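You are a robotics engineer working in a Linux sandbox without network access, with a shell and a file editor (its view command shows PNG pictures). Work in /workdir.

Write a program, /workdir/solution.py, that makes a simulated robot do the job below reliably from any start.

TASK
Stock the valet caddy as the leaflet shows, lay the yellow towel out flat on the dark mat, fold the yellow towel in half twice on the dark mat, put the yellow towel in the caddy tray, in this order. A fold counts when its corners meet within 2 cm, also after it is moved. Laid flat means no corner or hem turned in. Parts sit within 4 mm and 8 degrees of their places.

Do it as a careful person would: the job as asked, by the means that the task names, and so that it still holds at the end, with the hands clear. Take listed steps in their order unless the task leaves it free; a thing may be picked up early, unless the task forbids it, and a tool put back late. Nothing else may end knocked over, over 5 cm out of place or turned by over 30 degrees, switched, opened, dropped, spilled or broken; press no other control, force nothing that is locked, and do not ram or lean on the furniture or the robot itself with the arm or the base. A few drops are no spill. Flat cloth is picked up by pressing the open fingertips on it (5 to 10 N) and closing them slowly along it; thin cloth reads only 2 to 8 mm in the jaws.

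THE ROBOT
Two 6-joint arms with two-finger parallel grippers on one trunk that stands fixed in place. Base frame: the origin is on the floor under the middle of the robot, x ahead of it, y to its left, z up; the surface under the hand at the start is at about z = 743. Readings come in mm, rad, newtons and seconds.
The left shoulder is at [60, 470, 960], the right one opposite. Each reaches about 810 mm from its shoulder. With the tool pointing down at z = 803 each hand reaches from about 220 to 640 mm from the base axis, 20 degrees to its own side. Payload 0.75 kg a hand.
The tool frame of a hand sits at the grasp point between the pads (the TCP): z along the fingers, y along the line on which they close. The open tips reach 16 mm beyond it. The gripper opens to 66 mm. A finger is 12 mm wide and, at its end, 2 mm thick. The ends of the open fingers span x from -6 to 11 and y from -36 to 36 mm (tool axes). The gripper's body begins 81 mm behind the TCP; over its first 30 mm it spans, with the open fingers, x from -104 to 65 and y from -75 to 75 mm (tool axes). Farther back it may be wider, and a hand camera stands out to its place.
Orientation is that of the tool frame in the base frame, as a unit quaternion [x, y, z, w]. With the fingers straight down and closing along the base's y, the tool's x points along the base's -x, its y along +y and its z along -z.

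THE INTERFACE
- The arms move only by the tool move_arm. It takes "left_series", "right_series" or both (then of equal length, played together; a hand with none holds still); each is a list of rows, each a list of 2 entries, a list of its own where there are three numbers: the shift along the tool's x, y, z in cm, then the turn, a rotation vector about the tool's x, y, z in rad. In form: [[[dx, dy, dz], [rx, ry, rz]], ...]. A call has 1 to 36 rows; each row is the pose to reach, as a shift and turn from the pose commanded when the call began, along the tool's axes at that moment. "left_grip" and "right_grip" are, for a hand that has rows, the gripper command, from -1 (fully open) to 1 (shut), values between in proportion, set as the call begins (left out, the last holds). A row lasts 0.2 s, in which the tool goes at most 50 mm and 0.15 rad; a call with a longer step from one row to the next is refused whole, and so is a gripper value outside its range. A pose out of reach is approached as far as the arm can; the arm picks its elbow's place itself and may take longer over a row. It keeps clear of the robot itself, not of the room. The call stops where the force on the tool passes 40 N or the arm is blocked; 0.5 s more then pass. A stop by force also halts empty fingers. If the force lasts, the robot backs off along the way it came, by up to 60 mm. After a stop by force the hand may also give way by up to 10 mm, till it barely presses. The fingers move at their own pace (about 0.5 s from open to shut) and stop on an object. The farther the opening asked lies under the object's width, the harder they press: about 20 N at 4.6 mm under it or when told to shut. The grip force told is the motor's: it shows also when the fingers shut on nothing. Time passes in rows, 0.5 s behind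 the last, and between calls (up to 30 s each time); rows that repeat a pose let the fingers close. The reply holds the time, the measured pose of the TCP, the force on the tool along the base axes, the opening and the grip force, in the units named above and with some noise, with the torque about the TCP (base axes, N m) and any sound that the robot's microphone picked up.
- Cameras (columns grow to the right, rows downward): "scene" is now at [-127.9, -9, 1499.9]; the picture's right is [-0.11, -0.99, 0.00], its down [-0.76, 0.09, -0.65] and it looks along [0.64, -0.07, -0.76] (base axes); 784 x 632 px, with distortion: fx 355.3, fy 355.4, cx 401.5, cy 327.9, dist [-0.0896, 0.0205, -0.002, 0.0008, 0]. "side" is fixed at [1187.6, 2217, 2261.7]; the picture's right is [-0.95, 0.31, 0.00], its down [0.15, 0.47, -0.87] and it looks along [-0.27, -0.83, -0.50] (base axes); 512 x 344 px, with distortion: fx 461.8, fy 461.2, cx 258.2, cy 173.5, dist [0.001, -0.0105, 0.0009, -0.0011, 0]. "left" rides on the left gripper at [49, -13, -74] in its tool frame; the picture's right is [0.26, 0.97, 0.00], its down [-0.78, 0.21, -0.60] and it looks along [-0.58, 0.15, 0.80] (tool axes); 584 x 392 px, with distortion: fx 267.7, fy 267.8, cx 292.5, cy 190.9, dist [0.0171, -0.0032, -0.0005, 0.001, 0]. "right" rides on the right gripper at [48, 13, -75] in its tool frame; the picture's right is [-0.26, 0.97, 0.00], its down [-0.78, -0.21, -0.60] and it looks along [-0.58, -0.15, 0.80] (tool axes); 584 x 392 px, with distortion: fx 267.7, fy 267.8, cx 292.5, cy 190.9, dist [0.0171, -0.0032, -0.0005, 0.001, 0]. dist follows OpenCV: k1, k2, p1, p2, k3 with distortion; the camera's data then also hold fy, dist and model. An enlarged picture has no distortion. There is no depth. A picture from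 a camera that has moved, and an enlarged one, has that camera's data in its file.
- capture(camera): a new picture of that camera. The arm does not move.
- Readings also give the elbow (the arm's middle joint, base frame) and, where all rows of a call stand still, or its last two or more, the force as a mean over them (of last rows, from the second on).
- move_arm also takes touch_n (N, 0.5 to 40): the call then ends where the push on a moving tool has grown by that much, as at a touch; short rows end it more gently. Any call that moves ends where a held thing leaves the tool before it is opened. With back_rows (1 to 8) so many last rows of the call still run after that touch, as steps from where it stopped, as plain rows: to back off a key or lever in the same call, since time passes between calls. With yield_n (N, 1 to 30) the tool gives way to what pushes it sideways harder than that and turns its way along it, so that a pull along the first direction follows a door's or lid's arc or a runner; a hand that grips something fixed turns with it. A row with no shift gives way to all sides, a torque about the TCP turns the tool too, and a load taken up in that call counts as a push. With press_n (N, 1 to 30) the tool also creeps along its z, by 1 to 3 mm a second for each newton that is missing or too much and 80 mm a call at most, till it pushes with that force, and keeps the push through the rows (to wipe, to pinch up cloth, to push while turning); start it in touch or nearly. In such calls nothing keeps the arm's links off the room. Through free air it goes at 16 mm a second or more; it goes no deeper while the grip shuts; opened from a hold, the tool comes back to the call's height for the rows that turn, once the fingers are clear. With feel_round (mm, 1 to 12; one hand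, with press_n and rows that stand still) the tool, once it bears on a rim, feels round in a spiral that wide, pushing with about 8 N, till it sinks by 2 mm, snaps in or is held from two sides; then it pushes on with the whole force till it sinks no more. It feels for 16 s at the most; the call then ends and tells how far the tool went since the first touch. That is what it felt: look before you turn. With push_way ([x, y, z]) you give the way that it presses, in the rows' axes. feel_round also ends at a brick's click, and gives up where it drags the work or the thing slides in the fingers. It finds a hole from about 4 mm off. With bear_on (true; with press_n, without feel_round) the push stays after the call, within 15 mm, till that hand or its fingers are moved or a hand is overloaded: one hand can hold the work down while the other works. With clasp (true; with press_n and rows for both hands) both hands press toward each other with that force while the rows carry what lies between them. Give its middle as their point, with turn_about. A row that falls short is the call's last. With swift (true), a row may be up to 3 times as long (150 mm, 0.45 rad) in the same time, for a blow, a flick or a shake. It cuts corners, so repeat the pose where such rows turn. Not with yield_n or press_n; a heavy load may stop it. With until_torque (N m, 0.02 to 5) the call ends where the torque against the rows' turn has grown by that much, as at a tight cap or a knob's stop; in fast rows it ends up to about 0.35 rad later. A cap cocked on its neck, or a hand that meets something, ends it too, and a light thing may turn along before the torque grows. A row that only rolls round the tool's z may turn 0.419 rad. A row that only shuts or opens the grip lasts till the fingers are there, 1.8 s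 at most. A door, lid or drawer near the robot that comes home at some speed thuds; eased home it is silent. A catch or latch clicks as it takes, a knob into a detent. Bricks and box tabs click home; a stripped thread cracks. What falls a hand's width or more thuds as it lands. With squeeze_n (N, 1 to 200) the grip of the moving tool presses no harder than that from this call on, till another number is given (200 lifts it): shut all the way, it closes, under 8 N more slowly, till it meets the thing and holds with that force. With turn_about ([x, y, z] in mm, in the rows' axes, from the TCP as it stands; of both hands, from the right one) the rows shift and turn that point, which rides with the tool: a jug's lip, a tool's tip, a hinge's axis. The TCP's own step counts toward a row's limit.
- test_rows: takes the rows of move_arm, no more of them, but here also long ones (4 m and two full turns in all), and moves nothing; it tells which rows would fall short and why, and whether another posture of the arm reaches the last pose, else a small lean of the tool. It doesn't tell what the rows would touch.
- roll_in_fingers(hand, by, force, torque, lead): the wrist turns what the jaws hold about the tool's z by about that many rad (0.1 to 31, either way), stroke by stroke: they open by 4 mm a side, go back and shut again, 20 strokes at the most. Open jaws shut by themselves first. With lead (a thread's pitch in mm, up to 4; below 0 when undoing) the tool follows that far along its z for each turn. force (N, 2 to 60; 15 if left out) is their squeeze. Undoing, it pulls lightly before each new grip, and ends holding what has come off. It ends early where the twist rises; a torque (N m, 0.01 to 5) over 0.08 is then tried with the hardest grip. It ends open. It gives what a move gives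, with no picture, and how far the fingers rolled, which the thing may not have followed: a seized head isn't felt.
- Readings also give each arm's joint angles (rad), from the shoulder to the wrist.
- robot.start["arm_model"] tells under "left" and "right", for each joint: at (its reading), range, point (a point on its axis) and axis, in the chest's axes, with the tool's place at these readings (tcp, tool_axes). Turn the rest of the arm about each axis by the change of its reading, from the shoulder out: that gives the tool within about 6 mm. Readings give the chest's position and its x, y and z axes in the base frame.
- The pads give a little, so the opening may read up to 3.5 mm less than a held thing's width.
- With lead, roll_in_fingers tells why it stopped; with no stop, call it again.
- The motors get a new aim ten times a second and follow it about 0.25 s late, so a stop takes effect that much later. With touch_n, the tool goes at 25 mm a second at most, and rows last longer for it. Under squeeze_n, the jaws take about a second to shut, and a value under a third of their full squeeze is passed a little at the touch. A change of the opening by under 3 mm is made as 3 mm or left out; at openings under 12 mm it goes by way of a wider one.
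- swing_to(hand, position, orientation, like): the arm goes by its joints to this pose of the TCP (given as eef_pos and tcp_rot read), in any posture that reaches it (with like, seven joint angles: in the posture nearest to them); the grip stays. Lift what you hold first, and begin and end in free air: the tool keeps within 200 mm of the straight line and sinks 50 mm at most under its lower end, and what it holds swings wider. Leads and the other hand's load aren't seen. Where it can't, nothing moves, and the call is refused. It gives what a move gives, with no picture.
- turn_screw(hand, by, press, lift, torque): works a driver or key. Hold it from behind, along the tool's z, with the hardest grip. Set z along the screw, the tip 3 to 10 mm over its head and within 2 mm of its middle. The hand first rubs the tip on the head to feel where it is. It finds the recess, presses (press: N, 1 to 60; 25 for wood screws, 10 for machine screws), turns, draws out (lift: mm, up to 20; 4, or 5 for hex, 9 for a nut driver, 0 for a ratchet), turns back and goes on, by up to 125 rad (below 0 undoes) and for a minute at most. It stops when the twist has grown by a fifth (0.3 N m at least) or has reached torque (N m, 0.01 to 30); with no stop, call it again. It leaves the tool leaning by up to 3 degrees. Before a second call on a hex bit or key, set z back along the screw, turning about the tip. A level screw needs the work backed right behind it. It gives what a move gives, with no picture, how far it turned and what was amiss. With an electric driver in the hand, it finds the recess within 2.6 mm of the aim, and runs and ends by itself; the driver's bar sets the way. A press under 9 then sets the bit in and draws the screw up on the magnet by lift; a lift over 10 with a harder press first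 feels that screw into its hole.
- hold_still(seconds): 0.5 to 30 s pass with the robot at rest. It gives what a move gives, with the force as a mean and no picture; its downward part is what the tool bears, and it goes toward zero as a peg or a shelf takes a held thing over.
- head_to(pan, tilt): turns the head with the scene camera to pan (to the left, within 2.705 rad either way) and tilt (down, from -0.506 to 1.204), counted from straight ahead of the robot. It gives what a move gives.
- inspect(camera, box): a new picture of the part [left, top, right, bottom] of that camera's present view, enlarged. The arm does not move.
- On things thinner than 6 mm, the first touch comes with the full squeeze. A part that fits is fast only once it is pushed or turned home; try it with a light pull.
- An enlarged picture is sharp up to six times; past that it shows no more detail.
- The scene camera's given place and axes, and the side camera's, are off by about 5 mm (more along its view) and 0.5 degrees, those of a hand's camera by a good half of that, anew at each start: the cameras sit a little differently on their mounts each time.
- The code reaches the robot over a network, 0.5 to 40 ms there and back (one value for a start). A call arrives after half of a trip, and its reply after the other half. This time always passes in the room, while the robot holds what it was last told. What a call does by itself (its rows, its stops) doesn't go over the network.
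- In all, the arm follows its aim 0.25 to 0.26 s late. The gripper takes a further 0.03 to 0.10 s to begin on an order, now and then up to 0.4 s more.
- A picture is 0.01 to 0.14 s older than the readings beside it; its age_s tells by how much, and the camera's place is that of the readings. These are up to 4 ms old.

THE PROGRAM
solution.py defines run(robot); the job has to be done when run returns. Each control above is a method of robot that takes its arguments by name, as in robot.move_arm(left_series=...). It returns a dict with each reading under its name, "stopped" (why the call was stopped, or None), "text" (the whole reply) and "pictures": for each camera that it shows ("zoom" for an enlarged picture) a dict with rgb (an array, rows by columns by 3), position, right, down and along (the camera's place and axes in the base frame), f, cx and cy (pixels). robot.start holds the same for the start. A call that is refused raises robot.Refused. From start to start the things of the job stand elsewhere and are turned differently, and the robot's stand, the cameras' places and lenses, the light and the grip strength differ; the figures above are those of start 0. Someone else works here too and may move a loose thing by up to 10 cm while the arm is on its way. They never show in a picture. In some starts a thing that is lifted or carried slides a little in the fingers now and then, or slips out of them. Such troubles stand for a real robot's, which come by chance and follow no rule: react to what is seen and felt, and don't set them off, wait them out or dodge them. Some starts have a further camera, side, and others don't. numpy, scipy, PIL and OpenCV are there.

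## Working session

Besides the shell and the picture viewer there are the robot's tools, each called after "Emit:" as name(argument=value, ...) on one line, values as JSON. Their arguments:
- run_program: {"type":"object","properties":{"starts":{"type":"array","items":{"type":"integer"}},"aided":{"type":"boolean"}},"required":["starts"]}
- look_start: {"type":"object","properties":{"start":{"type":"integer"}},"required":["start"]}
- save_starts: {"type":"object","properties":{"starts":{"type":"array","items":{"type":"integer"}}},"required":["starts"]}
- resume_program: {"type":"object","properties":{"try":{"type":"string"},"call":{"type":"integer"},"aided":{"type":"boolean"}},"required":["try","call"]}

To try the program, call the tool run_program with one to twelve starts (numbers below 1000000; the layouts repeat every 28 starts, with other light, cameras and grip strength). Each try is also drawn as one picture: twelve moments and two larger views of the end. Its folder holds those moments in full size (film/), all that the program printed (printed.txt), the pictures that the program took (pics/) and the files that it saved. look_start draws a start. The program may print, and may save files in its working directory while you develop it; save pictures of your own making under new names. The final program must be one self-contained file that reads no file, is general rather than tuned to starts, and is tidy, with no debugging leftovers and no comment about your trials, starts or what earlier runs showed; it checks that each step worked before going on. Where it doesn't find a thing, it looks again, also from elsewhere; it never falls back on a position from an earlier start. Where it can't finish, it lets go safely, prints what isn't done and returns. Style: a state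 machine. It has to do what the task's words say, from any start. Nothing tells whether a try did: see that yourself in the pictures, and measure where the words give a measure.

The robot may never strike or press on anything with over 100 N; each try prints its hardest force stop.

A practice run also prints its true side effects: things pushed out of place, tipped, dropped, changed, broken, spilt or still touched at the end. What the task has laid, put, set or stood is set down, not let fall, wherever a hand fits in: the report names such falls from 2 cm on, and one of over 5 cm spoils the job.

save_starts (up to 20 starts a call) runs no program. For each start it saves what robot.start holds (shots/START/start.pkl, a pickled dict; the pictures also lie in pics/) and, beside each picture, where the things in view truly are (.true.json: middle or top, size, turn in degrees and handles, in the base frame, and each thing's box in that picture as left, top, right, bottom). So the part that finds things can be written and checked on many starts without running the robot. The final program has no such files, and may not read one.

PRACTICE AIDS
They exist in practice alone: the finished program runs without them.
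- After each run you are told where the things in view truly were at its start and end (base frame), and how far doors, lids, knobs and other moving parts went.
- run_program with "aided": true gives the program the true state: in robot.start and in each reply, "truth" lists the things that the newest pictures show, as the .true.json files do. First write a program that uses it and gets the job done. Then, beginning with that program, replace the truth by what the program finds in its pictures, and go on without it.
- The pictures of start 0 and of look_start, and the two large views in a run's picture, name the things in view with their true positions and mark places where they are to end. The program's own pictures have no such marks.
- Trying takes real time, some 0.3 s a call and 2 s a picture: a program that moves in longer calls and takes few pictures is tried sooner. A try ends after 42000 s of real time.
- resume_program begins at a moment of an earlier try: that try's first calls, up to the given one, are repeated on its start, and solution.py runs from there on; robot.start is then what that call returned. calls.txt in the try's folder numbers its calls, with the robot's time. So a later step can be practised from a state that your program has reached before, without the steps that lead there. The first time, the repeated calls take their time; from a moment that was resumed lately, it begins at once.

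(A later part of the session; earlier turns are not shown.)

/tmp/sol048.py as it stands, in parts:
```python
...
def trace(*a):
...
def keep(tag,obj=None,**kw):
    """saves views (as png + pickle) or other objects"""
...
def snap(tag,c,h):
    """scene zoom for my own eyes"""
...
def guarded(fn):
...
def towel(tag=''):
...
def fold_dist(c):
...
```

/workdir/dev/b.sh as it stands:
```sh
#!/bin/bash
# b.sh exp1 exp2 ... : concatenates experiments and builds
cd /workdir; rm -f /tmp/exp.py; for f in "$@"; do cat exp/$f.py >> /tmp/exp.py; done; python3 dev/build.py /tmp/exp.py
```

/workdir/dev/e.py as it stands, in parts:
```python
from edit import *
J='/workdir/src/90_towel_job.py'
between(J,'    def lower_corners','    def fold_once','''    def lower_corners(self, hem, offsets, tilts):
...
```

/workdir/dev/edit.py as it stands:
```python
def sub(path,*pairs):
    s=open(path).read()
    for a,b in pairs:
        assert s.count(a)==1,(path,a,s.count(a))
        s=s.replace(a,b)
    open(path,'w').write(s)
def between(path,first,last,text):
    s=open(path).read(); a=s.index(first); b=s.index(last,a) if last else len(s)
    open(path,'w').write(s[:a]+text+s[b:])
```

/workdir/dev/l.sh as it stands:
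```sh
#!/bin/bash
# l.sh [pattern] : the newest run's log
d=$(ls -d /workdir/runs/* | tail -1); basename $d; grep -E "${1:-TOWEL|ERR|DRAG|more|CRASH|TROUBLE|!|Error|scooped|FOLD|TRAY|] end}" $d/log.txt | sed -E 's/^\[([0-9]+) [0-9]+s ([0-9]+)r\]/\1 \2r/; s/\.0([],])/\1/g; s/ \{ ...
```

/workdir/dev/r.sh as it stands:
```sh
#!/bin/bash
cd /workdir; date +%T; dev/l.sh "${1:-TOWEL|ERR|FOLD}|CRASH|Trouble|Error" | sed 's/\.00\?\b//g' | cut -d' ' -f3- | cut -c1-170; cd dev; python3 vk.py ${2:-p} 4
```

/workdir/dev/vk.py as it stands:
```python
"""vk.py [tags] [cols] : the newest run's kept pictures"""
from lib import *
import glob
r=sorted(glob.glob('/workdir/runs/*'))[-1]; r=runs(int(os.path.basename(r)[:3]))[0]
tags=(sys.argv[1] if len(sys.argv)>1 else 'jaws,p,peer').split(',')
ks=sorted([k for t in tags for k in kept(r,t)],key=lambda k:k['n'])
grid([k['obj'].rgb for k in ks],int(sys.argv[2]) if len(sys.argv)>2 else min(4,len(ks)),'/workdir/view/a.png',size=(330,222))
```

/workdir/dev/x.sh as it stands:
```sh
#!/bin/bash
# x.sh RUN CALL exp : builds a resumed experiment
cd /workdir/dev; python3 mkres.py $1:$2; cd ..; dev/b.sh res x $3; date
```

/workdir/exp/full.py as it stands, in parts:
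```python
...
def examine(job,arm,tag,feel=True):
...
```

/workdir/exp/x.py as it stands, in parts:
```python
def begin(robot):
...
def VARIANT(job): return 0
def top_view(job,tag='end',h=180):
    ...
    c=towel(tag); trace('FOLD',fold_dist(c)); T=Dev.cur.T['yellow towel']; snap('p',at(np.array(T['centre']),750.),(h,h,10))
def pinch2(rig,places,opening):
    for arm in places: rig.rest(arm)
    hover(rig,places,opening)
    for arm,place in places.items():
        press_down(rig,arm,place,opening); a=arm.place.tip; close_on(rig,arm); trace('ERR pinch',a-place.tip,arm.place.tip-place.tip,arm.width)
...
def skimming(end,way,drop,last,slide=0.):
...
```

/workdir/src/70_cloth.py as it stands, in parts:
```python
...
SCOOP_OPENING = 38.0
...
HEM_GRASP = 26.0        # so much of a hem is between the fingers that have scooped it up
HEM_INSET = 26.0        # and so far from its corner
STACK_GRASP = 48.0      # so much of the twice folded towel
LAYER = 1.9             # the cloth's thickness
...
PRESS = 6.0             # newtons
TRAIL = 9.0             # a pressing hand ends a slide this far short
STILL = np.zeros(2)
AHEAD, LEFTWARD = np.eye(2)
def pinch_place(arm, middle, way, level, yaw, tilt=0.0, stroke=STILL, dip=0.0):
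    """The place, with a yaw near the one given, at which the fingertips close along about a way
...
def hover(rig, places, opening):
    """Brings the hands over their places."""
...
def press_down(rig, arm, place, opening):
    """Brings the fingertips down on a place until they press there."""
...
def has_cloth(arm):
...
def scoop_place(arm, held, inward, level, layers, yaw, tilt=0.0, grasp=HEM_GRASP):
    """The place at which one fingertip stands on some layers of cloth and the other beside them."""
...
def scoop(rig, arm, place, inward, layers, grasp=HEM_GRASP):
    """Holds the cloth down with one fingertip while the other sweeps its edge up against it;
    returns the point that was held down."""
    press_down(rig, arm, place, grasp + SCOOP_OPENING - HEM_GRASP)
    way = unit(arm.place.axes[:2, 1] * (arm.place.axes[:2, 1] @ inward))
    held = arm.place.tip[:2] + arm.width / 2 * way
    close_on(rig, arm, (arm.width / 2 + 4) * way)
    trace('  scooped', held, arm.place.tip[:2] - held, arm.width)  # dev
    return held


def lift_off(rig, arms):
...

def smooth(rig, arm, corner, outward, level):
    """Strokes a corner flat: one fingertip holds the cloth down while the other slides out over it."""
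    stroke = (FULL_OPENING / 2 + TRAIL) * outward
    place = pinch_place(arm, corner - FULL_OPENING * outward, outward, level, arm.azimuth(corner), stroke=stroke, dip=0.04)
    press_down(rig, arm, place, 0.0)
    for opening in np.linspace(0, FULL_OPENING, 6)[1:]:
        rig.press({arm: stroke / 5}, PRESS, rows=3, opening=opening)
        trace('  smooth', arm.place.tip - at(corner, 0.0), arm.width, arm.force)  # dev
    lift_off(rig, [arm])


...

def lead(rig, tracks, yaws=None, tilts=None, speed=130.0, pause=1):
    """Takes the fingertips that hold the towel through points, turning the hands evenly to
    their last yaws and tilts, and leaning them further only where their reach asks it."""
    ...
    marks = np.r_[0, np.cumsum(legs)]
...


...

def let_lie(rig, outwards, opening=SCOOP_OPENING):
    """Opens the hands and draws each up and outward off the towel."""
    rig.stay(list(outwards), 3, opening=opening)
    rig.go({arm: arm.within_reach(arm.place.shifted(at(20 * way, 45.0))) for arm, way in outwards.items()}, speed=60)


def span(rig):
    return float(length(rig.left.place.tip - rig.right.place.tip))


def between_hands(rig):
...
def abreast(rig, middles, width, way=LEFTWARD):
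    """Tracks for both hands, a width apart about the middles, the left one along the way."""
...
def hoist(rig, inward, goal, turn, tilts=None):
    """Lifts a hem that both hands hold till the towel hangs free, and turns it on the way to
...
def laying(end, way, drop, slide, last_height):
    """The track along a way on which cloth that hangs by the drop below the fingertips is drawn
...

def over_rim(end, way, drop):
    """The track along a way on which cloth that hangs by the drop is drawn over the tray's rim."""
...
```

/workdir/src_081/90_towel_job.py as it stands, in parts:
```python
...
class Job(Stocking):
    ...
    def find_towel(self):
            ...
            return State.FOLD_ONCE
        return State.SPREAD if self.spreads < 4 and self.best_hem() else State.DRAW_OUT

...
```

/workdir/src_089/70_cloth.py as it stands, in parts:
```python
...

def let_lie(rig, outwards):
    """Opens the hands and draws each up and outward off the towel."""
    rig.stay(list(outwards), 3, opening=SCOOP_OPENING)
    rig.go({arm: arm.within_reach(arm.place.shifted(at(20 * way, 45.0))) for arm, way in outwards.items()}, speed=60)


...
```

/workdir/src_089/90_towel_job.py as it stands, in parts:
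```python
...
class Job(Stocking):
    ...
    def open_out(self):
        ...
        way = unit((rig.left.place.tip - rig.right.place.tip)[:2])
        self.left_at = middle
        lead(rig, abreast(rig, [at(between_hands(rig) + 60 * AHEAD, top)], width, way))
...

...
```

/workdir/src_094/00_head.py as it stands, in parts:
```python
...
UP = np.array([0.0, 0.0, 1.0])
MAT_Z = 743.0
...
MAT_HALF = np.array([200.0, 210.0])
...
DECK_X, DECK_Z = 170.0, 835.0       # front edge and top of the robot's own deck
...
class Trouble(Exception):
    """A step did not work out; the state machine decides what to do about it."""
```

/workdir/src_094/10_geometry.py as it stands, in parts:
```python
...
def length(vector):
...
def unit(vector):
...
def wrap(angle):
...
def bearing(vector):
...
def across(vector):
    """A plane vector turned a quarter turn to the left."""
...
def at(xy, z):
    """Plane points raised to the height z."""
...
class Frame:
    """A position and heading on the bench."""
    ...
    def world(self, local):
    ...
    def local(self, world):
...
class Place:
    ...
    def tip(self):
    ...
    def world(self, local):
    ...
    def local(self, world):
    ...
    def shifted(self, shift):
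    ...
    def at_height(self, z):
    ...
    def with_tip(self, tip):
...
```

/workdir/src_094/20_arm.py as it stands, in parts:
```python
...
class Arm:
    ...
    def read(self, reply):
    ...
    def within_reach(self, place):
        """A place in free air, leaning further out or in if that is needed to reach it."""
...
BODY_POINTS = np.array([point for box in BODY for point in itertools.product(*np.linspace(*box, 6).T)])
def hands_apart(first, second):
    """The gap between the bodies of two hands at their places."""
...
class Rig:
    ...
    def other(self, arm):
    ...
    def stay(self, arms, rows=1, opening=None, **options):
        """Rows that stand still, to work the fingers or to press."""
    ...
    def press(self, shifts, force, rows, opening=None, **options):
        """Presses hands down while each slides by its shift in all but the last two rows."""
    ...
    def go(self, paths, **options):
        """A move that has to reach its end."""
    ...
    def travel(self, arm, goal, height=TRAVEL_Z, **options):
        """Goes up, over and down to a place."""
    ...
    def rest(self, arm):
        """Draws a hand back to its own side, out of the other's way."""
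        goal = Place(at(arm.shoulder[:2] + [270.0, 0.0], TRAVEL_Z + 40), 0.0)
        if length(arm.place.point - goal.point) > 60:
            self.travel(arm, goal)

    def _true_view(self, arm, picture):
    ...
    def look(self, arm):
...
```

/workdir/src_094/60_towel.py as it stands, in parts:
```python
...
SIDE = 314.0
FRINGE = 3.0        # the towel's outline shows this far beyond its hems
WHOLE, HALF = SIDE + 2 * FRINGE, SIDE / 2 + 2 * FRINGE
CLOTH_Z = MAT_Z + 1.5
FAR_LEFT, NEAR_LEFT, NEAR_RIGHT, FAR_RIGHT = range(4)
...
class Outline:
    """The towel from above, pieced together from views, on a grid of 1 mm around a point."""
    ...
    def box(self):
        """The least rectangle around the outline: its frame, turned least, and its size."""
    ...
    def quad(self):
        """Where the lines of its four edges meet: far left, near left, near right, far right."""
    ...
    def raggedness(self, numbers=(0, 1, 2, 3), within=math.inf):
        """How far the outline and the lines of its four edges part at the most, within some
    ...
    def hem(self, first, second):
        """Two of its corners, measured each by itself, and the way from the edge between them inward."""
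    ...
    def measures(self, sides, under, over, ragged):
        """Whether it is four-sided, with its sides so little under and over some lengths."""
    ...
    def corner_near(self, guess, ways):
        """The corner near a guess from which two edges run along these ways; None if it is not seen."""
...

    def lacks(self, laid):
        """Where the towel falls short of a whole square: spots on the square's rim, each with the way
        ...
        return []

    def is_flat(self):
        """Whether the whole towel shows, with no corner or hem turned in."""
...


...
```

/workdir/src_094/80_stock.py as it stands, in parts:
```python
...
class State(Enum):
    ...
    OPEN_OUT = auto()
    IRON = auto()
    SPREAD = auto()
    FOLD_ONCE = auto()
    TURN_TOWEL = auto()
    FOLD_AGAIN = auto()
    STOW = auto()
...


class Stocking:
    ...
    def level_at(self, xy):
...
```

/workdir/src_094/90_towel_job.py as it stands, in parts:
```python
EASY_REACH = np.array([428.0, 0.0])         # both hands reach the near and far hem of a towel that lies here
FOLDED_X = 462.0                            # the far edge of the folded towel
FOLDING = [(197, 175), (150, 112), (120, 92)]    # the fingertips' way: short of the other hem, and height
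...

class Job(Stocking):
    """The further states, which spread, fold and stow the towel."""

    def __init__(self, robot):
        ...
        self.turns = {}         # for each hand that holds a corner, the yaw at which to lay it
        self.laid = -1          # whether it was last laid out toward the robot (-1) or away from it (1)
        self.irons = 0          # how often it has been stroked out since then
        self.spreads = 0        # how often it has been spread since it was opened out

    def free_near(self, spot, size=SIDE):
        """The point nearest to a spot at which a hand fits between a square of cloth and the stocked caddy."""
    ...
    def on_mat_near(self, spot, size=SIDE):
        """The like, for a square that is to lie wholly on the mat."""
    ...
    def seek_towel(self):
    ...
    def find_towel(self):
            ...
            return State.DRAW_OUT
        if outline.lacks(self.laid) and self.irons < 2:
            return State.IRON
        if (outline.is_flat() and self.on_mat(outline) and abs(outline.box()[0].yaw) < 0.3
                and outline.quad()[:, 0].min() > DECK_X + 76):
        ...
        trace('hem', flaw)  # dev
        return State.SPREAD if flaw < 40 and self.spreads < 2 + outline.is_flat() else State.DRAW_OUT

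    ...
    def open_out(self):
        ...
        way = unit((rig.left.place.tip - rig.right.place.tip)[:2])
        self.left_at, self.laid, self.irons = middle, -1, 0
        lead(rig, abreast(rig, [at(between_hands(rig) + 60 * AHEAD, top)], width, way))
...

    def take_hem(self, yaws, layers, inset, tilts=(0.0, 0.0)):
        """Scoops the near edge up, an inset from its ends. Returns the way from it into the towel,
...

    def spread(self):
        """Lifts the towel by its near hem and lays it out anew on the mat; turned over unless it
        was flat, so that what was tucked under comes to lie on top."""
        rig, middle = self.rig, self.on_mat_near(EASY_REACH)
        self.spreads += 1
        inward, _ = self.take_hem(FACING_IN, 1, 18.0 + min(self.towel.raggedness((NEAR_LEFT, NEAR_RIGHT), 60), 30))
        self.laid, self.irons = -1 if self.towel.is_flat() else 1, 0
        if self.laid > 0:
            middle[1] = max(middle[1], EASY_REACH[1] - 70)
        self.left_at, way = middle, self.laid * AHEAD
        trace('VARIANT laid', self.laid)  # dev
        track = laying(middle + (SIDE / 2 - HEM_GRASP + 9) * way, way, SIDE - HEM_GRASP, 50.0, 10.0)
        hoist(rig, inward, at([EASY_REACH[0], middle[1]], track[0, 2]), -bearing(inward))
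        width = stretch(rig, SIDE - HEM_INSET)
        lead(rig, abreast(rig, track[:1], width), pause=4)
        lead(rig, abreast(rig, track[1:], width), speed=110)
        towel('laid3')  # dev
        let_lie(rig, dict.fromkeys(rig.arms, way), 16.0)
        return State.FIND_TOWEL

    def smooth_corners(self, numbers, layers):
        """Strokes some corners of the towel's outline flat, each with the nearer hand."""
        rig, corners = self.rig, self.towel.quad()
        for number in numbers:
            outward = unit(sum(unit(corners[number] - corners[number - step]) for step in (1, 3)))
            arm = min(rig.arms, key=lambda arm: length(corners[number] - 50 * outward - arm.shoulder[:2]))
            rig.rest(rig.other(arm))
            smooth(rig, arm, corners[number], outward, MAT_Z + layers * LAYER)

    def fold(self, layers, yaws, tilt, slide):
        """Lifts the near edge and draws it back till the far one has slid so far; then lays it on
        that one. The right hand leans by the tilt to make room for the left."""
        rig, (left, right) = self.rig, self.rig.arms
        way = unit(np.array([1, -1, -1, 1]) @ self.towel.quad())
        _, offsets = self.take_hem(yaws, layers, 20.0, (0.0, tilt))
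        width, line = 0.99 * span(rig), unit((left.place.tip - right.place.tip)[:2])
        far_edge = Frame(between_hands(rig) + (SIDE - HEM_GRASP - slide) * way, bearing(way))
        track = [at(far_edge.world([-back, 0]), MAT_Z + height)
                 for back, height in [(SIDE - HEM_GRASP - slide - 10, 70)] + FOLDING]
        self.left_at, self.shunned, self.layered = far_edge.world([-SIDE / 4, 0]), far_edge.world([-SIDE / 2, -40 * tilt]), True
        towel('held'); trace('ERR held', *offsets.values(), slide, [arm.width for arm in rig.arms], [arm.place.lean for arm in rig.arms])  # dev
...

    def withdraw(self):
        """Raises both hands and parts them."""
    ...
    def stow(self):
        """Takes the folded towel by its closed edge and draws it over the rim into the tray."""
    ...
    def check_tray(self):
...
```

```bash
cd /workdir; python3 - <<'E'
import sys; sys.path.insert(0,'dev')
from edit import sub
def cut(path,a,b,new=''):
    s=open(path).read(); i=s.index(a); j=s.index(b,i); open(path,'w').write(s[:i]+new+s[j:])
C='/workdir/src/70_cloth.py'; J='/workdir/src/90_towel_job.py'; T='/workdir/src/60_towel.py'
cut(C,'def smooth(','def lead(')
cut(T,'    def lacks(','    def is_flat(')
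sub('/workdir/src/80_stock.py',('    IRON = auto()\n',''),('    TURN_TOWEL = auto()\n',''))
sub(C,('''def span(rig):''','''def unroll(rig, ends, way):
    """Lets go of a hem that is laid last, and brushes its curl out along the way."""
    for _ in range(2):
        rig.go({arm: arm.place.with_tip(end) for arm, end in ends.items()}, speed=30, pause=2)
    towel('placed'); trace('ERR tips', *[arm.place.tip - end for arm, end in ends.items()], [arm.width for arm in ends])  # dev
    rig.stay(list(ends), 3, opening=14.0)
    lead(rig, {arm: [end + at(BRUSH * way, 0.0)] for arm, end in ends.items()}, speed=40, pause=2)
    trace('ERR wiped', *[arm.place.tip - end for arm, end in ends.items()])  # dev
    lift_off(rig, ends)


def span(rig):'''),
('TRAIL = 9.0 ','BRUSH = 34.0            # the stroke that takes the curl out of a hem\nTRAIL = 9.0 '),
('''def let_lie(rig, outwards, opening=SCOOP_OPENING):''','''def let_lie(rig, outwards):'''),
('rig.stay(list(outwards), 3, opening=opening)','rig.stay(list(outwards), 3, opening=SCOOP_OPENING)'),
('''def over_rim(''','''def skimming(end, way, drop):
    """The like for cloth that hangs double: it lands at a shallow slope, so that both hems trail."""
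    curve = [(-80, drop + 45), (-80, drop + 12), (50, drop - 28), (0.75 * drop, 0.5 * drop), (drop, 12.0)]
    return np.array([at(end + (run - drop) * way, MAT_Z + height) for run, height in curve])


def over_rim('''))
cut(J,'FOLDED_X =','class Job(','''FOLDING = [(197, 175), (150, 112), (120, 92)]    # the fingertips' way: short of the other end, and height
OVERLAP = np.array([4.0, 0.0])              # a corner is laid so far beyond the one under it, as the layers creep
RIDGE_OPENING = 52.0


''')
sub(J,('''        self.laid = -1          # whether it was last laid out toward the robot (-1) or away from it (1)
        self.irons = 0          # how often it has been stroked out since then
''',''),('''        if outline.lacks(self.laid) and self.irons < 2:
            return State.IRON
''',''),('self.left_at, self.laid, self.irons = middle, -1, 0','self.left_at = middle'),
('self.spreads < 2 + outline.is_flat()','self.spreads < 4'))
cut(J,'    def take_hem(','    def withdraw(','''    def spread(self):
        """Lifts the towel by its near hem and lays it out anew on the mat, turned over, so that
        what was tucked under comes to lie on top."""
        rig, middle, places = self.rig, self.on_mat_near(EASY_REACH), {}
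        self.spreads += 1
        corners, inward = self.towel.hem(NEAR_LEFT, NEAR_RIGHT)
        inset = 55.0
        if self.spreads == 1 and VARIANT(self) % 2: inset = 22.0 + min(self.towel.raggedness((NEAR_LEFT, NEAR_RIGHT), 60) / 2, 20)  # dev
        trace('VARIANT inset', inset)  # dev
        for arm, corner in zip(rig.arms, corners):
            held = corner + (FRINGE + HEM_GRASP) * inward - arm.side * inset * across(inward)
            places[arm] = scoop_place(arm, held, inward, self.level_at(held), 1, math.pi / 2)
            rig.rest(arm)
        hover(rig, places, SCOOP_OPENING)
        for arm, place in places.items():
            scoop(rig, arm, place, inward, 1)
        middle[1] = max(middle[1], EASY_REACH[1] - 70)
        self.left_at = middle
        track = laying(middle + (SIDE / 2 - HEM_GRASP) * AHEAD, AHEAD, SIDE - HEM_GRASP, 50.0, 10.0)
        width = hoist(rig, inward, at([EASY_REACH[0], middle[1]], track[0, 2]), -bearing(inward))
        lead(rig, abreast(rig, track[:1], width), pause=4)
        lead(rig, abreast(rig, track[1:], width), speed=110)
        unroll(rig, abreast(rig, at(track[-1], CLOTH_Z + 5), width), AHEAD)
        return State.FIND_TOWEL

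    def fold_once(self):
        """Pinches the towel up along its middle, so that its halves fall together, and lays it
        down with its ends near and far."""
        rig, corners = self.rig, self.towel.quad()
        sides = corners[:2].mean(0), corners[2:].mean(0)
        line, places = unit(sides[0] - sides[1]), {}
        for arm, side in zip(rig.arms, sides):
            places[arm] = pinch_place(arm, side - arm.side * 55 * line, -across(line), CLOTH_Z, -math.pi / 2)
            rig.rest(arm)
        hover(rig, places, RIDGE_OPENING)
        for arm, place in places.items():
            press_down(rig, arm, place, RIDGE_OPENING)
        rig.press(dict.fromkeys(rig.arms, STILL), PRESS + 2, rows=4)
        c = towel('before'); trace('ERR landed', *[a.place.tip - p.tip for a, p in places.items()], 'true', corners.mean(0) - c[:, :2].mean(0))  # dev
        rig.press(dict.fromkeys(rig.arms, STILL), PRESS + 2, rows=7, opening=0.0, squeeze_n=16)
        towel('held'); trace('ERR shut', *[a.place.tip - p.tip for a, p in places.items()], [a.width for a in places])  # dev
        if not all(map(has_cloth, rig.arms)):
            raise Trouble("the fingers did not catch the towel")
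        end = self.free_near([max(DECK_X + 96 + SIDE / 2, self.mat.origin[0] - MAT_HALF[0] + SIDE / 2 + 3),
                              max(-150, self.mat.origin[1] - MAT_HALF[1] + 35)], 2 * HEM_GRASP)
        track = skimming(end, -LEFTWARD, (SIDE - RIDGE_OPENING) / 2)
        self.left_at, self.shunned, self.layered = end + SIDE / 6 * LEFTWARD, end, True
        width = hoist(rig, STILL, track[0] - [0, 60, 0], wrap(math.pi - bearing(line)), {rig.left: 0.25})
        towel('hung'); trace('ERR end', end)  # dev
        lead(rig, abreast(rig, track, width, -AHEAD), speed=80)
        let_lie(rig, dict.fromkeys(rig.arms, -LEFTWARD))
        self.withdraw()
        even = self.seek_towel().measures(np.tile([WHOLE, HALF], 2), 25, 25, 25)
        trace('FOLD turned', fold_dist(towel('turned')))  # dev
        if not even:
            raise Trouble("the first fold is not even")
        return State.FOLD_AGAIN

    def fold_again(self):
        """Lifts the near end of the folded towel and lays it on the far one."""
        rig, arm = self.rig, self.rig.right
        way = unit(np.array([1, -1, -1, 1]) @ self.towel.quad())
        (corner, _), inward = self.towel.hem(NEAR_LEFT, NEAR_RIGHT)
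        inset = 65.0
        held = corner + (FRINGE + HEM_GRASP) * inward - inset * across(inward)
        rig.rest(rig.left)
        place = scoop_place(arm, held, inward, self.level_at(held), 2, math.pi / 2)
        offset = Frame(corner, bearing(inward)).local(scoop(rig, arm, place, inward, 2))
        slide = 85.0
        far_end = Frame(arm.place.tip[:2] + (SIDE - HEM_GRASP - slide) * way, bearing(way))
        track = [at(far_end.world([-back, 0]), MAT_Z + height) for back, height in [(SIDE - HEM_GRASP - slide - 10, 70)] + FOLDING]
        self.left_at, self.shunned = far_end.world([-SIDE / 4, 0]), far_end.world([-SIDE / 2, -SIDE / 4])
        towel('held'); trace('ERR held', offset, arm.width)  # dev
        lead(rig, {arm: track[:2]}, speed=90, pause=2)
        towel('pulled'); snap('p', at(self.left_at, 790.), (120, 120, 50))  # dev
        lead(rig, {arm: track[2:]}, tilts={arm: -0.1}, speed=90, pause=3)
        snap('p', at(self.left_at, 790.), (120, 120, 50))  # dev
        guess = far_end.world([0, -offset[1]])
        view = rig.look(arm)
        under = Outline([view], guess, 200).corner_near(guess, [-way, -across(way)])
        keep('lower', view, guess=guess, side=arm.side); trace('ERR lower', guess, under)  # dev
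        if under is None:
            raise Trouble("the towel's far end is not to be seen")
        end = at(Frame(under, far_end.yaw).world(offset * [-1, 1] + OVERLAP), MAT_Z + 4 * LAYER + 6)
        lead(rig, {arm: [end + at(-75 * way, 55.0), end + at(-45 * way, 26.0), end + 4 * UP]},
             {arm: math.pi / 2 + far_end.yaw}, speed=70, pause=2)
        snap('p', at(self.left_at, 760.), (120, 120, 20))  # dev
        unroll(rig, {arm: end}, way)
        even = self.seek_towel().measures(HALF, 35, 35, 40)
        snap('p', at(self.left_at, 760.), (120, 120, 20))  # dev
        trace('FRAME', self.towel.box()[0].yaw); trace('FOLD2', fold_dist(towel('fold2'))); examine(self, self.rig.left, 'mat')  # dev
        if not even:
            raise Trouble("the second fold is not even")
        return State.STOW

''')
sub(C,('''    trace('  scooped', held, arm.place.tip[:2] - held, arm.width)  # dev
''','''    trace('  scooped', held, arm.place.tip[:2] - held, arm.width)  # dev
    if not has_cloth(arm):
        raise Trouble("the fingers did not catch the towel's edge")
'''))
sub('/workdir/src/20_arm.py',('''        if length(arm.place.point - goal.point) > 60:
            self.travel(arm, goal)
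''','''        here, there = arm.place, self.other(arm).place
        if hands_apart(here, there) < 30 or hands_apart(here.at_height(there.point[2]), there) < 15:
            away = unit((here.world(BODY_POINTS) - there.world(BODY_POINTS)).mean(0)[:2])
            self.go({arm: arm.within_reach(here.shifted(at(90 * away, 25.0)))})
        if length(here.point - goal.point) > 60:
            self.travel(arm, goal)
'''))
s=open('exp/x.py').read()
s=s[:s.index('def pinch2(')]+'def examine(*a): pass\n'
open('exp/x_105.py','w').write(open('exp/x.py').read()); open('exp/x.py','w').write(s)
E
grep -n "rest(" src/*.py | grep -v towel; sed -n 1,200p src/50_handling.py | grep -n "def " ; cat > exp/x7.py <<'E'
def main(robot):
    job,rig,L,R=begin(robot); job.seek_towel()
    job.fold_once(); job.fold_again(); top_view(job,h=110); job.seek_towel(); job.stow(); job.check_tray(); snap('p',at(job.left_at,750.),(120,120,10))
run=guarded(main)
E
dev/x.sh 094_start230 456 x7
```

```text
src/20_arm.py:308:    def rest(self, arm):
src/30_calibration.py:137:    rig.rest(arm)
src/80_stock.py:62:            rig.rest(arm)
src/80_stock.py:120:        self.rig.rest(self.rig.right)
src/80_stock.py:130:            rig.rest(rig.other(arm))
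src/80_stock.py:162:        rig.rest(rig.right)
src/80_stock.py:169:        rig.rest(rig.left)
src/80_stock.py:212:        self.rig.rest(arm)
6:def hand_points(opening):
19:def clearance(place, opening, standing):
39:    def planned(cls, part, pitch):
43:    def shape(self):
47:    def axis(self):
51:    def opening(self):
54:    def place(self, foot, yaw):
60:def ranked_grips(arm, loads, foot, standing):
73:def best_grip(rig, arm, loads, foot, standing):
81:def grips(part):
85:def measure_held(view, tool, load, play):
88:    def changed(values, slide):
92:    def edges(moved):
103:def felt_load(arm):
114:def feel_load(arm):
120:def check_load(rig, arm, play=1.2):
129:def pick_up(rig, arm, part, foot, loads, standing):
148:def grasp(rig, arm, load, foot, yaw):
165:def carry(rig, arm, foot, yaw, standing, lowest=BENCH_Z + 25):
193:def release(rig, arm):
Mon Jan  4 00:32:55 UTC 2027
```

Emit:
resume_program(try="094_start230", call=456, aided=true)

```text
start 230: the program ran to its end; ended at 862 s after 73 calls; force stops 0; side effects: none; picture: runs/106_start230/film.png
truly, at the start (base frame, mm): valet caddy middle [467.0, -399.0, 760.0], turned -69.0 degrees; glass cleaner bottle middle [425.0, 508.0, 800.0], turned -137.0 degrees; wax bottle middle [380.0, 303.0, 800.0], turned -114.0 degrees; wheel cleaner bottle middle [337.0, 534.0, 800.0], turned 111.0 degrees; touch-up paint stick middle [298.0, 329.0, 782.0], turned 84.0 degrees; lacquer stick middle [251.0, 454.0, 782.0], turned -164.0 degrees; door seal stick middle [250.0, 288.0, 782.0], turned 157.0 degrees; lock oil stick middle [332.0, 416.0, 782.0], turned 85.0 degrees; yellow towel middle [593.0, 409.0, 760.0], its own corners [[589.0, 421.0, 743.0], [666.0, 361.0, 750.0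], [615.0, 404.0, 771.0], [452.0, 466.0, 741.0]], 27% lying open; dark mat top [435.0, 40.0, 743.0], turned -90.0 degrees; caddy tray top [411.0, -420.0, 744.0], turned -69.0 degrees; valet leaflet middle [758.0, -6.0, 873.0], turned -88.0 degrees
truly, at the end (base frame, mm): valet caddy middle [467.0, -399.0, 760.0], turned -69.0 degrees; glass cleaner bottle middle [562.0, -290.0, 808.0], turned -54.0 degrees; wax bottle middle [585.0, -354.0, 808.0], turned 159.0 degrees; wheel cleaner bottle middle [609.0, -419.0, 808.0], turned 43.0 degrees; touch-up paint stick middle [503.0, -303.0, 790.0], turned 38.0 degrees; lacquer stick middle [521.0, -351.0, 790.0], turned 162.0 degrees; door seal stick middle [540.0, -400.0, 790.0], turned 164.0 degrees; lock oil stick middle [557.0, -446.0, 790.0], turned 32.0 degrees; yellow towel middle [461.0, -63.0, 753.0], its own corners [[567.0, -4.0, 746.0], [493.0, 5.0, 757.0], [576.0, -4.0, 744.0], [347.0, 26.0, 744.0]], 30% lying open; dark mat top [435.0, 40.0, 743.0], turned -90.0 degrees; caddy tray top [411.0, -420.0, 744.0], turned -69.0 degrees; valet leaflet middle [758.0, -6.0, 873.0], turned -88.0 degrees
CRASH 0.),(120,120,10))
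                     ~~~~~~~~~~~~~~^^
  File "solution.py", line 2201, in fold_again
    raise Trouble("the second fold is not even")
<run_path>.Trouble: the second fold is not even
```

```bash
cd /workdir; dev/r.sh
```

```text
00:38:02
106_start230
TOWEL before [[580,174,749],[582,-135,757],[275,-144,744],[266,168,744]] open 0.98 top 757
ERR landed [2.21,-2.57,0.25] [1.09,0.55,0.81] true [4.46,-1.31]
TOWEL held [[566,174,748],[561,-134,757],[293,-145,744],[284,167,744]] open 0.87 top 765
ERR shut [3.2,-5.7,0.6] [1.45,1.09,0.74] [5.90,9]
TOWEL hung [[277,9,766],[571,25,789],[572,7,768],[290,-27,773]] open 0.12 top 926
ERR end [423,-133.1]
TOWEL turned [[262,-2,749],[569,-13,758],[577,3,746],[266,-10,744]] open 0.49 top 766
FOLD turned [307,315,10,22,303,311]
TOWEL held [[266,-9,750],[569,-13,758],[577,3,746],[270,-18,744]] open 0.47 top 767
ERR held [30.9,-61.6] 1.90
TOWEL pulled [[285,-11,873],[493,4,759],[576,-4,746],[264,-14,746]] open 0.35 top 921
ERR lower [498.1,11.9] [576.3,4.5]
TOWEL placed [[567,-3,750],[493,5,757],[576,-4,746],[348,26,744]] open 0.30 top 784
ERR tips [-0.39,-0,0.09] [1.90]
ERR wiped [34.8,1.5,-0.4]
TOWEL fold2 [[567,-4,746],[493,5,757],[576,-4,744],[347,26,744]] open 0.30 top 784
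FOLD2 [75,9,222,84,148,231]
CRASH Traceback (most recent call last):
  raise Trouble("the second fold is not even")
second fold is not even
```

View /workdir/view/a.png

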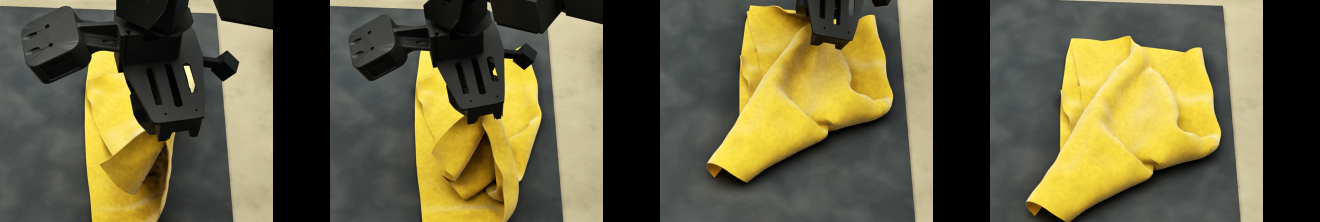

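```bash
cd /workdir; cat >> dev/edit.py <<'E'
def cut(path,a,b,new=''):
    s=open(path).read(); i=s.index(a); j=s.index(b,i); open(path,'w').write(s[:i]+new+s[j:])
C='/workdir/src/70_cloth.py'; J='/workdir/src/90_towel_job.py'; T='/workdir/src/60_towel.py'; S='/workdir/src/80_stock.py'; A='/workdir/src/20_arm.py'
E
python3 - <<'E'
import sys; sys.path.insert(0,'dev')
from edit import *
cut(J,'    def fold_again(','    def withdraw(','''    def take_end(self):
        """Scoops up both layers of the folded towel's near end; returns how far each hand holds it
        from its corner, inward and to the left."""
        rig, places, offsets = self.rig, {}, {}
        corners, inward = self.towel.hem(NEAR_LEFT, NEAR_RIGHT)
        for arm, corner, inset, tilt in zip(rig.arms, corners, (-35, 16), (0.0, ASIDE)):
            held = corner + (FRINGE + END_GRASP) * inward + inset * across(inward)
            places[arm] = scoop_place(arm, held, inward, self.level_at(held), 2, math.pi / 2, tilt, END_GRASP)
            rig.rest(arm)
        hover(rig, places, SCOOP_OPENING)
        for (arm, place), corner in zip(places.items(), corners):
            for deeper in (0, 5, 10):
                held = scoop(rig, arm, place.shifted(at(deeper / 2 * inward, 0.0)), inward, 2, END_GRASP + deeper)
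                trace('ERR scooped', arm.name, arm.width)  # dev
                if arm is rig.right or arm.width > 2.45:
                    break
            offsets[arm] = Frame(corner, bearing(inward)).local(held)
        return offsets

    def fold_again(self):
        """Lifts the near end and draws it back till the far one is in easy reach; then lays it on that one."""
        rig, (left, right), slide = self.rig, self.rig.arms, 75.0
        way = unit(np.array([1, -1, -1, 1]) @ self.towel.quad())
        offsets = self.take_end()
        width, line = 0.99 * span(rig), unit((left.place.tip - right.place.tip)[:2])
        far_end = Frame(between_hands(rig) + (SIDE - END_GRASP - slide) * way, bearing(way))
        track = [at(far_end.world([-back, 0]), MAT_Z + height) for back, height in [(SIDE - END_GRASP - slide - 10, 70)] + FOLDING]
        self.left_at, self.shunned = far_end.world([-SIDE / 4, 0]), far_end.world([-SIDE / 2, -SIDE / 4])
        towel('held'); trace('ERR held', *offsets.values(), [arm.width for arm in rig.arms])  # dev
        lead(rig, abreast(rig, track[:2], width, line), tilts={right: ASIDE}, speed=90, pause=2)
        towel('pulled'); snap('p', at(self.left_at, 790.), (120, 120, 50))  # dev
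        lead(rig, abreast(rig, track[2:], width, line), tilts={left: -0.22, right: ASIDE}, speed=90, pause=3)
        guess = far_end.world([0, width / 2 - offsets[left][1]])
        view = rig.look(left)
        under = Outline([view], guess, 200).corner_near(guess, [-way, -across(way)])
        keep('lower', view, guess=guess, side=1); trace('ERR lower', guess, under)  # dev
        if under is None:
            raise Trouble("the towel's far end is not to be seen")
        spot = Frame(under, far_end.yaw).world(offsets[left] * [-1, 1] + OVERLAP)
        ends = {arm: at(spot + shift, MAT_Z + 4 * LAYER + 6)
                for arm, shift in ((left, 0), (right, (offsets[left] - offsets[right])[0] * way - width * across(way)))}
        lead(rig, {arm: [end + at(-75 * way, 58.0), end + at(-45 * way, 30.0), end + 6 * UP] for arm, end in ends.items()},
             dict.fromkeys(ends, math.pi / 2 + far_end.yaw), {right: ASIDE}, speed=70, pause=2)
        unroll(rig, ends, way, {right: ASIDE})
        self.withdraw()
        even = self.seek_towel().measures(HALF, 35, 35, 40)
        snap('p', at(self.left_at, 760.), (120, 120, 20))  # dev
        trace('FRAME', self.towel.box()[0].yaw); trace('FOLD2', fold_dist(towel('fold2'))); examine(self, self.rig.left, 'mat')  # dev
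        if not even:
            raise Trouble("the second fold is not even")
        return State.STOW

''')
sub(J,('RIDGE_OPENING = 52.0\n','RIDGE_OPENING = 50.0\nASIDE = 0.52                                # the right hand\'s tilt that makes room for the left\n'),
('FOLDING = [(197, 175), (150, 112), (120, 92)]','FOLDING = [(190, 170), (146, 110), (118, 92)]'),
('''        rig.press(dict.fromkeys(rig.arms, STILL), PRESS + 2, rows=7, opening=0.0, squeeze_n=16)
''','''        rig.press(dict.fromkeys(rig.arms, STILL), PRESS + 2, rows=9, opening=0.0, squeeze_n=20)
'''))
sub(C,('def unroll(rig, ends, way):','def unroll(rig, ends, way, tilts=None):'),('for arm, end in ends.items()}, speed=40, pause=2)','for arm, end in ends.items()}, tilts=tilts, speed=40, pause=2)'),
('STACK_GRASP = 48.0      # so much of the twice folded towel','END_GRASP = 34.0        # so much of the folded towel\nSTACK_GRASP = 48.0      # and of the twice folded one'))
E
dev/x.sh 094_start230 456 x7
```

```text
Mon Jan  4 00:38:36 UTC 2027
```

Emit:
resume_program(try="094_start230", call=456, aided=true)

```text
start 230: the program ran to its end; ended at 865 s after 73 calls; force stops 0; side effects: valet towel is still touched; picture: runs/107_start230/film.png
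truly, at the start (base frame, mm): valet caddy middle [467.0, -399.0, 760.0], turned -69.0 degrees; glass cleaner bottle middle [425.0, 508.0, 800.0], turned -137.0 degrees; wax bottle middle [380.0, 303.0, 800.0], turned -114.0 degrees; wheel cleaner bottle middle [337.0, 534.0, 800.0], turned 111.0 degrees; touch-up paint stick middle [298.0, 329.0, 782.0], turned 84.0 degrees; lacquer stick middle [251.0, 454.0, 782.0], turned -164.0 degrees; door seal stick middle [250.0, 288.0, 782.0], turned 157.0 degrees; lock oil stick middle [332.0, 416.0, 782.0], turned 85.0 degrees; yellow towel middle [593.0, 409.0, 760.0], its own corners [[589.0, 421.0, 743.0], [666.0, 361.0, 750.0], [615.0, 404.0, 771.0], [452.0, 466.0, 741.0]], 27% lying open; dark mat top [435.0, 40.0, 743.0], turned -90.0 degrees; caddy tray top [411.0, -420.0, 744.0], turned -69.0 degrees; valet leaflet middle [758.0, -6.0, 873.0], turned -88.0 degrees
truly, at the end (base frame, mm): valet caddy middle [467.0, -399.0, 760.0], turned -69.0 degrees; glass cleaner bottle middle [562.0, -290.0, 808.0], turned -54.0 degrees; wax bottle middle [585.0, -354.0, 808.0], turned 159.0 degrees; wheel cleaner bottle middle [609.0, -419.0, 808.0], turned 43.0 degrees; touch-up paint stick middle [503.0, -303.0, 790.0], turned 38.0 degrees; lacquer stick middle [521.0, -351.0, 790.0], turned 162.0 degrees; door seal stick middle [540.0, -400.0, 790.0], turned 164.0 degrees; lock oil stick middle [557.0, -446.0, 790.0], turned 32.0 degrees; yellow towel middle [452.0, -74.0, 749.0], its own corners [[485.0, 0.0, 767.0], [516.0, -3.0, 757.0], [526.0, -2.0, 746.0], [482.0, -5.0, 763.0]], 25% lying open; dark mat top [435.0, 40.0, 743.0], turned -90.0 degrees; caddy tray top [411.0, -420.0, 744.0], turned -69.0 degrees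; valet leaflet middle [758.0, -6.0, 873.0], turned -88.0 degrees
CRASH ^^^
  File "solution.py", line 355, in within_reach
    raise Trouble(f"the {self.name} hand does not reach {np.round(place.point)}")
<run_path>.Trouble: the left hand does not reach [532. -34. 773.]
```

```bash
cd /workdir; dev/r.sh
```

```text
00:45:54
107_start230
TOWEL before [[580,174,749],[582,-135,757],[275,-144,744],[266,168,744]] open 0.98 top 757
ERR landed [2.48,-1.94,0.54] [0.71,0.96,0.84] true [4.52,-1.29]
TOWEL held [[567,174,749],[565,-135,757],[289,-144,744],[284,167,744]] open 0.90 top 763
ERR shut [2.2,-3.81,0.34] [0.85,1.9,0.87] [2.20,2.20]
TOWEL hung [[275,16,767],[572,21,778],[577,-3,772],[287,11,766]] open 0.10 top 927
ERR end [423,-133.1]
TOWEL turned [[264,5,751],[571,-2,758],[583,3,747],[270,5,747]] open 0.50 top 758
FOLD turned [307,319,7,17,301,313]
ERR scooped left 4.30
ERR scooped right 1.90
TOWEL held [[290,-2,769],[571,-1,758],[583,3,747],[282,-9,761]] open 0.47 top 776
ERR held [36.1,-36.7] [41.2,20.4] [4.30,1.90]
TOWEL pulled [[311,-4,924],[514,-7,758],[526,-2,747],[307,-3,914]] open 0.36 top 927
ERR lower [509.2,9.5] [529.6,3.1]
TOWEL placed [[479,-6,762],[515,-3,758],[526,-2,746],[478,-8,755]] open 0.25 top 778
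ERR tips [-0.45,2.63,3.16] [3.5,1.6,7.2] [4.30,1.90]
CRASH n(); top_view(job,h=110); job.seek_towel(); job.stow(); job.check_tray(); snap('p',at(job.left_at,750.),(120,120,10))
  raise Trouble(f"the {self.name} hand does not reach {np.round(place.point)}")
left hand does not reach [532. -34. 773.]
```

View /workdir/view/a.png

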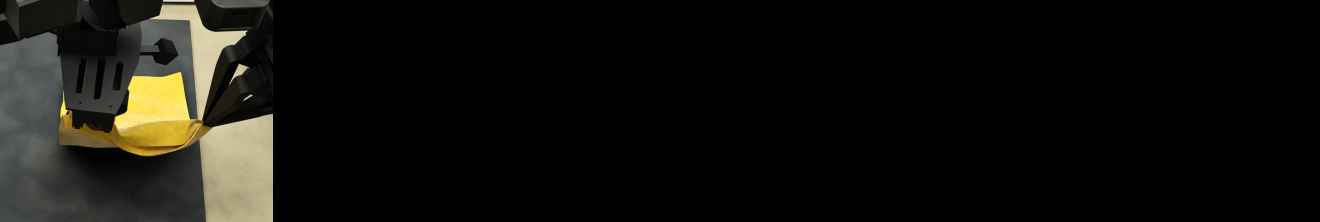

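```bash
cd /workdir; python3 - <<'E'
import sys; sys.path.insert(0,'dev')
from edit import *
sub(J,('''max(DECK_X + 96 + SIDE / 2, self.mat.origin[0] - MAT_HALF[0] + SIDE / 2 + 3),
                              max(-150, self.mat.origin[1] - MAT_HALF[1] + 35)], 2 * HEM_GRASP)''','''max(DECK_X + 100, self.mat.origin[0] - MAT_HALF[0]) + SIDE / 2, -105], 2 * HEM_GRASP)'''),
('(SIDE - RIDGE_OPENING) / 2)','SIDE / 2 - 14)'),('self.rig.arms, 75.0','self.rig.arms, 95.0'),
('unroll(rig, ends, way, {right: ASIDE})','unroll(rig, ends, (END_GRASP + 10) * way, {right: ASIDE})'),
('CLOTH_Z + 5), width), AHEAD)','CLOTH_Z + 5), width), (HEM_GRASP + 8) * AHEAD)'))
sub(C,('def unroll(rig, ends, way, tilts=None):','def unroll(rig, ends, stroke, tilts=None):'),('BRUSH * way','stroke'),('brushes its curl out along the way','brushes its curl out with a stroke'),
('BRUSH = 34.0            # the stroke that takes the curl out of a hem\n',''),
('[(-80, drop + 45), (-80, drop + 12), (50, drop - 28), (0.75 * drop, 0.5 * drop), (drop, 12.0)]','[(-45, drop + 35), (-45, drop + 12), (65, drop - 28), (0.8 * drop, 0.45 * drop), (drop, 12.0)]'))
E
dev/x.sh 094_start230 456 x7
```

```text
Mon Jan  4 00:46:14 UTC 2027
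```

Emit:
resume_program(try="094_start230", call=456, aided=true)

```text
start 230: the program ran to its end; ended at 947 s after 119 calls; force stops 0; side effects: none; picture: runs/108_start230/film.png
truly, at the start (base frame, mm): valet caddy middle [467.0, -399.0, 760.0], turned -69.0 degrees; glass cleaner bottle middle [425.0, 508.0, 800.0], turned -137.0 degrees; wax bottle middle [380.0, 303.0, 800.0], turned -114.0 degrees; wheel cleaner bottle middle [337.0, 534.0, 800.0], turned 111.0 degrees; touch-up paint stick middle [298.0, 329.0, 782.0], turned 84.0 degrees; lacquer stick middle [251.0, 454.0, 782.0], turned -164.0 degrees; door seal stick middle [250.0, 288.0, 782.0], turned 157.0 degrees; lock oil stick middle [332.0, 416.0, 782.0], turned 85.0 degrees; yellow towel middle [593.0, 409.0, 760.0], its own corners [[589.0, 421.0, 743.0], [666.0, 361.0, 750.0], [615.0, 404.0, 771.0], [452.0, 466.0, 741.0]], 27% lying open; dark mat top [435.0, 40.0, 743.0], turned -90.0 degrees; caddy tray top [411.0, -420.0, 744.0], turned -69.0 degrees; valet leaflet middle [758.0, -6.0, 873.0], turned -88.0 degrees
truly, at the end (base frame, mm): valet caddy middle [467.0, -399.0, 760.0], turned -69.0 degrees; glass cleaner bottle middle [562.0, -290.0, 808.0], turned -54.0 degrees; wax bottle middle [585.0, -354.0, 808.0], turned 159.0 degrees; wheel cleaner bottle middle [609.0, -419.0, 808.0], turned 43.0 degrees; touch-up paint stick middle [503.0, -303.0, 790.0], turned 38.0 degrees; lacquer stick middle [521.0, -351.0, 790.0], turned 162.0 degrees; door seal stick middle [540.0, -400.0, 790.0], turned 164.0 degrees; lock oil stick middle [557.0, -446.0, 790.0], turned 32.0 degrees; yellow towel middle [352.0, -420.0, 759.0], its own corners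 [[242.0, -529.0, 741.0], [381.0, -416.0, 753.0], [388.0, -415.0, 745.0], [266.0, -542.0, 750.0]], 31% lying open; dark mat top [435.0, 40.0, 743.0], turned -90.0 degrees; caddy tray top [411.0, -420.0, 744.0], turned -69.0 degrees
CRASH            ~~~~~~~~~~~~~~^^
  File "solution.py", line 2270, in check_tray
    raise Trouble("the towel does not lie folded in the tray")
<run_path>.Trouble: the towel does not lie folded in the tray
```

```bash
cd /workdir; dev/r.sh
```

```text
00:55:13
108_start230
TOWEL before [[577,174,749],[581,-135,757],[275,-144,744],[272,169,744]] open 0.97 top 757
ERR landed [1.89,-0.1,0.75] [0.78,1.43,0.77] true [4,-1.53]
TOWEL held [[564,175,749],[564,-134,757],[291,-145,744],[282,168,744]] open 0.90 top 760
ERR shut [-0.82,-2.53,0.24] [0.5,4.63,0.93] [1.90,1.90]
TOWEL hung [[284,17,769],[576,27,780],[579,8,772],[293,-22,776]] open 0.12 top 930
ERR end [427,-105]
TOWEL turned [[276,35,748],[581,27,759],[590,30,744],[283,29,745]] open 0.49 top 759
FOLD turned [305,314,10,18,298,307]
ERR scooped left 4
ERR scooped right 1.60
TOWEL held [[303,28,773],[581,27,759],[590,30,744],[301,20,764]] open 0.45 top 778
ERR held [38.8,-37.9] [37.8,19.3] [4,1.60]
TOWEL pulled [[301,31,926],[504,30,759],[514,32,744],[297,22,918]] open 0.34 top 935
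ERR lower [499.8,38.2] [517.6,39.3]
TOWEL placed [[476,36,759],[502,29,760],[514,32,744],[467,24,754]] open 0.25 top 784
ERR tips [-0.16,0.29,-0.87] [1.1,2,6.2] [4,1.60]
ERR wiped [46.5,-1.2,8.8] [39.4,2.4,-6.1]
TOWEL fold2 [[433,96,752],[519,39,745],[514,33,744],[450,102,746]] open 0.27 top 771
FOLD2 [103,103,19,8,93,94]
TOWEL end [[433,96,752],[519,39,745],[514,33,744],[450,102,746]] open 0.27 top 771
FOLD [103,103,19,8,93,94]
TOWEL held3 [[446,54,754],[523,36,752],[519,29,750],[459,59,746]] open 0.21 top 796
FOLD held [79,77,16,8,68,67] 6.20
TOWEL in [[242,-528,741],[384,-414,756],[389,-414,745],[266,-543,748]] open 0.30 top 793
FOLD in [183,186,29,12,175,178]
TOWEL tray [[242,-529,741],[381,-416,753],[388,-415,745],[266,-542,750]] open 0.31 top 787
CRASH Traceback (most recent call last):
  raise Trouble("the towel does not lie folded in the tray")
towel does not lie folded in the tray
```

View /workdir/view/a.png

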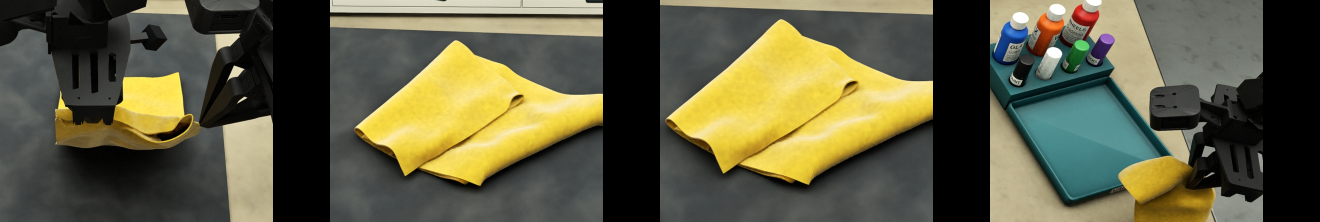

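```bash
cd /workdir; python3 - <<'E'
import sys; sys.path.insert(0,'dev')
from edit import *
cut(C,'def unroll(','def span(','''def unroll(rig, ends, way, grasp):
    """Lets go of a hem that is laid last, and brushes its curl out along the way."""
    stroke = at((grasp + 12) * way, 0.0)
    places = {arm: arm.within_reach(arm.place.with_tip(end + stroke)) for arm, end in ends.items()}
    for share in (0.0, 0.0, 0.3, 0.65, 1.0):
        if share == 0.3:
            towel('placed')  # dev
            rig.stay(list(ends), 3, opening=grasp - 2)
        rig.go({arm: places[arm].with_tip(end + share * stroke) for arm, end in ends.items()}, speed=35, pause=1)
        trace('ERR wipe', *[arm.place.tip - end - share * stroke for arm, end in ends.items()])  # dev
    lift_off(rig, ends)


''')
sub(J,('unroll(rig, ends, (END_GRASP + 10) * way, {right: ASIDE})','unroll(rig, ends, way, END_GRASP)'),
('(HEM_GRASP + 8) * AHEAD)','AHEAD, HEM_GRASP)'),('measures(HALF, 35, 35, 40)','measures(HALF, 30, 25, 30)'))
E
dev/x.sh 094_start230 456 x7
```

```text
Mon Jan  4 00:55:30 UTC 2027
```

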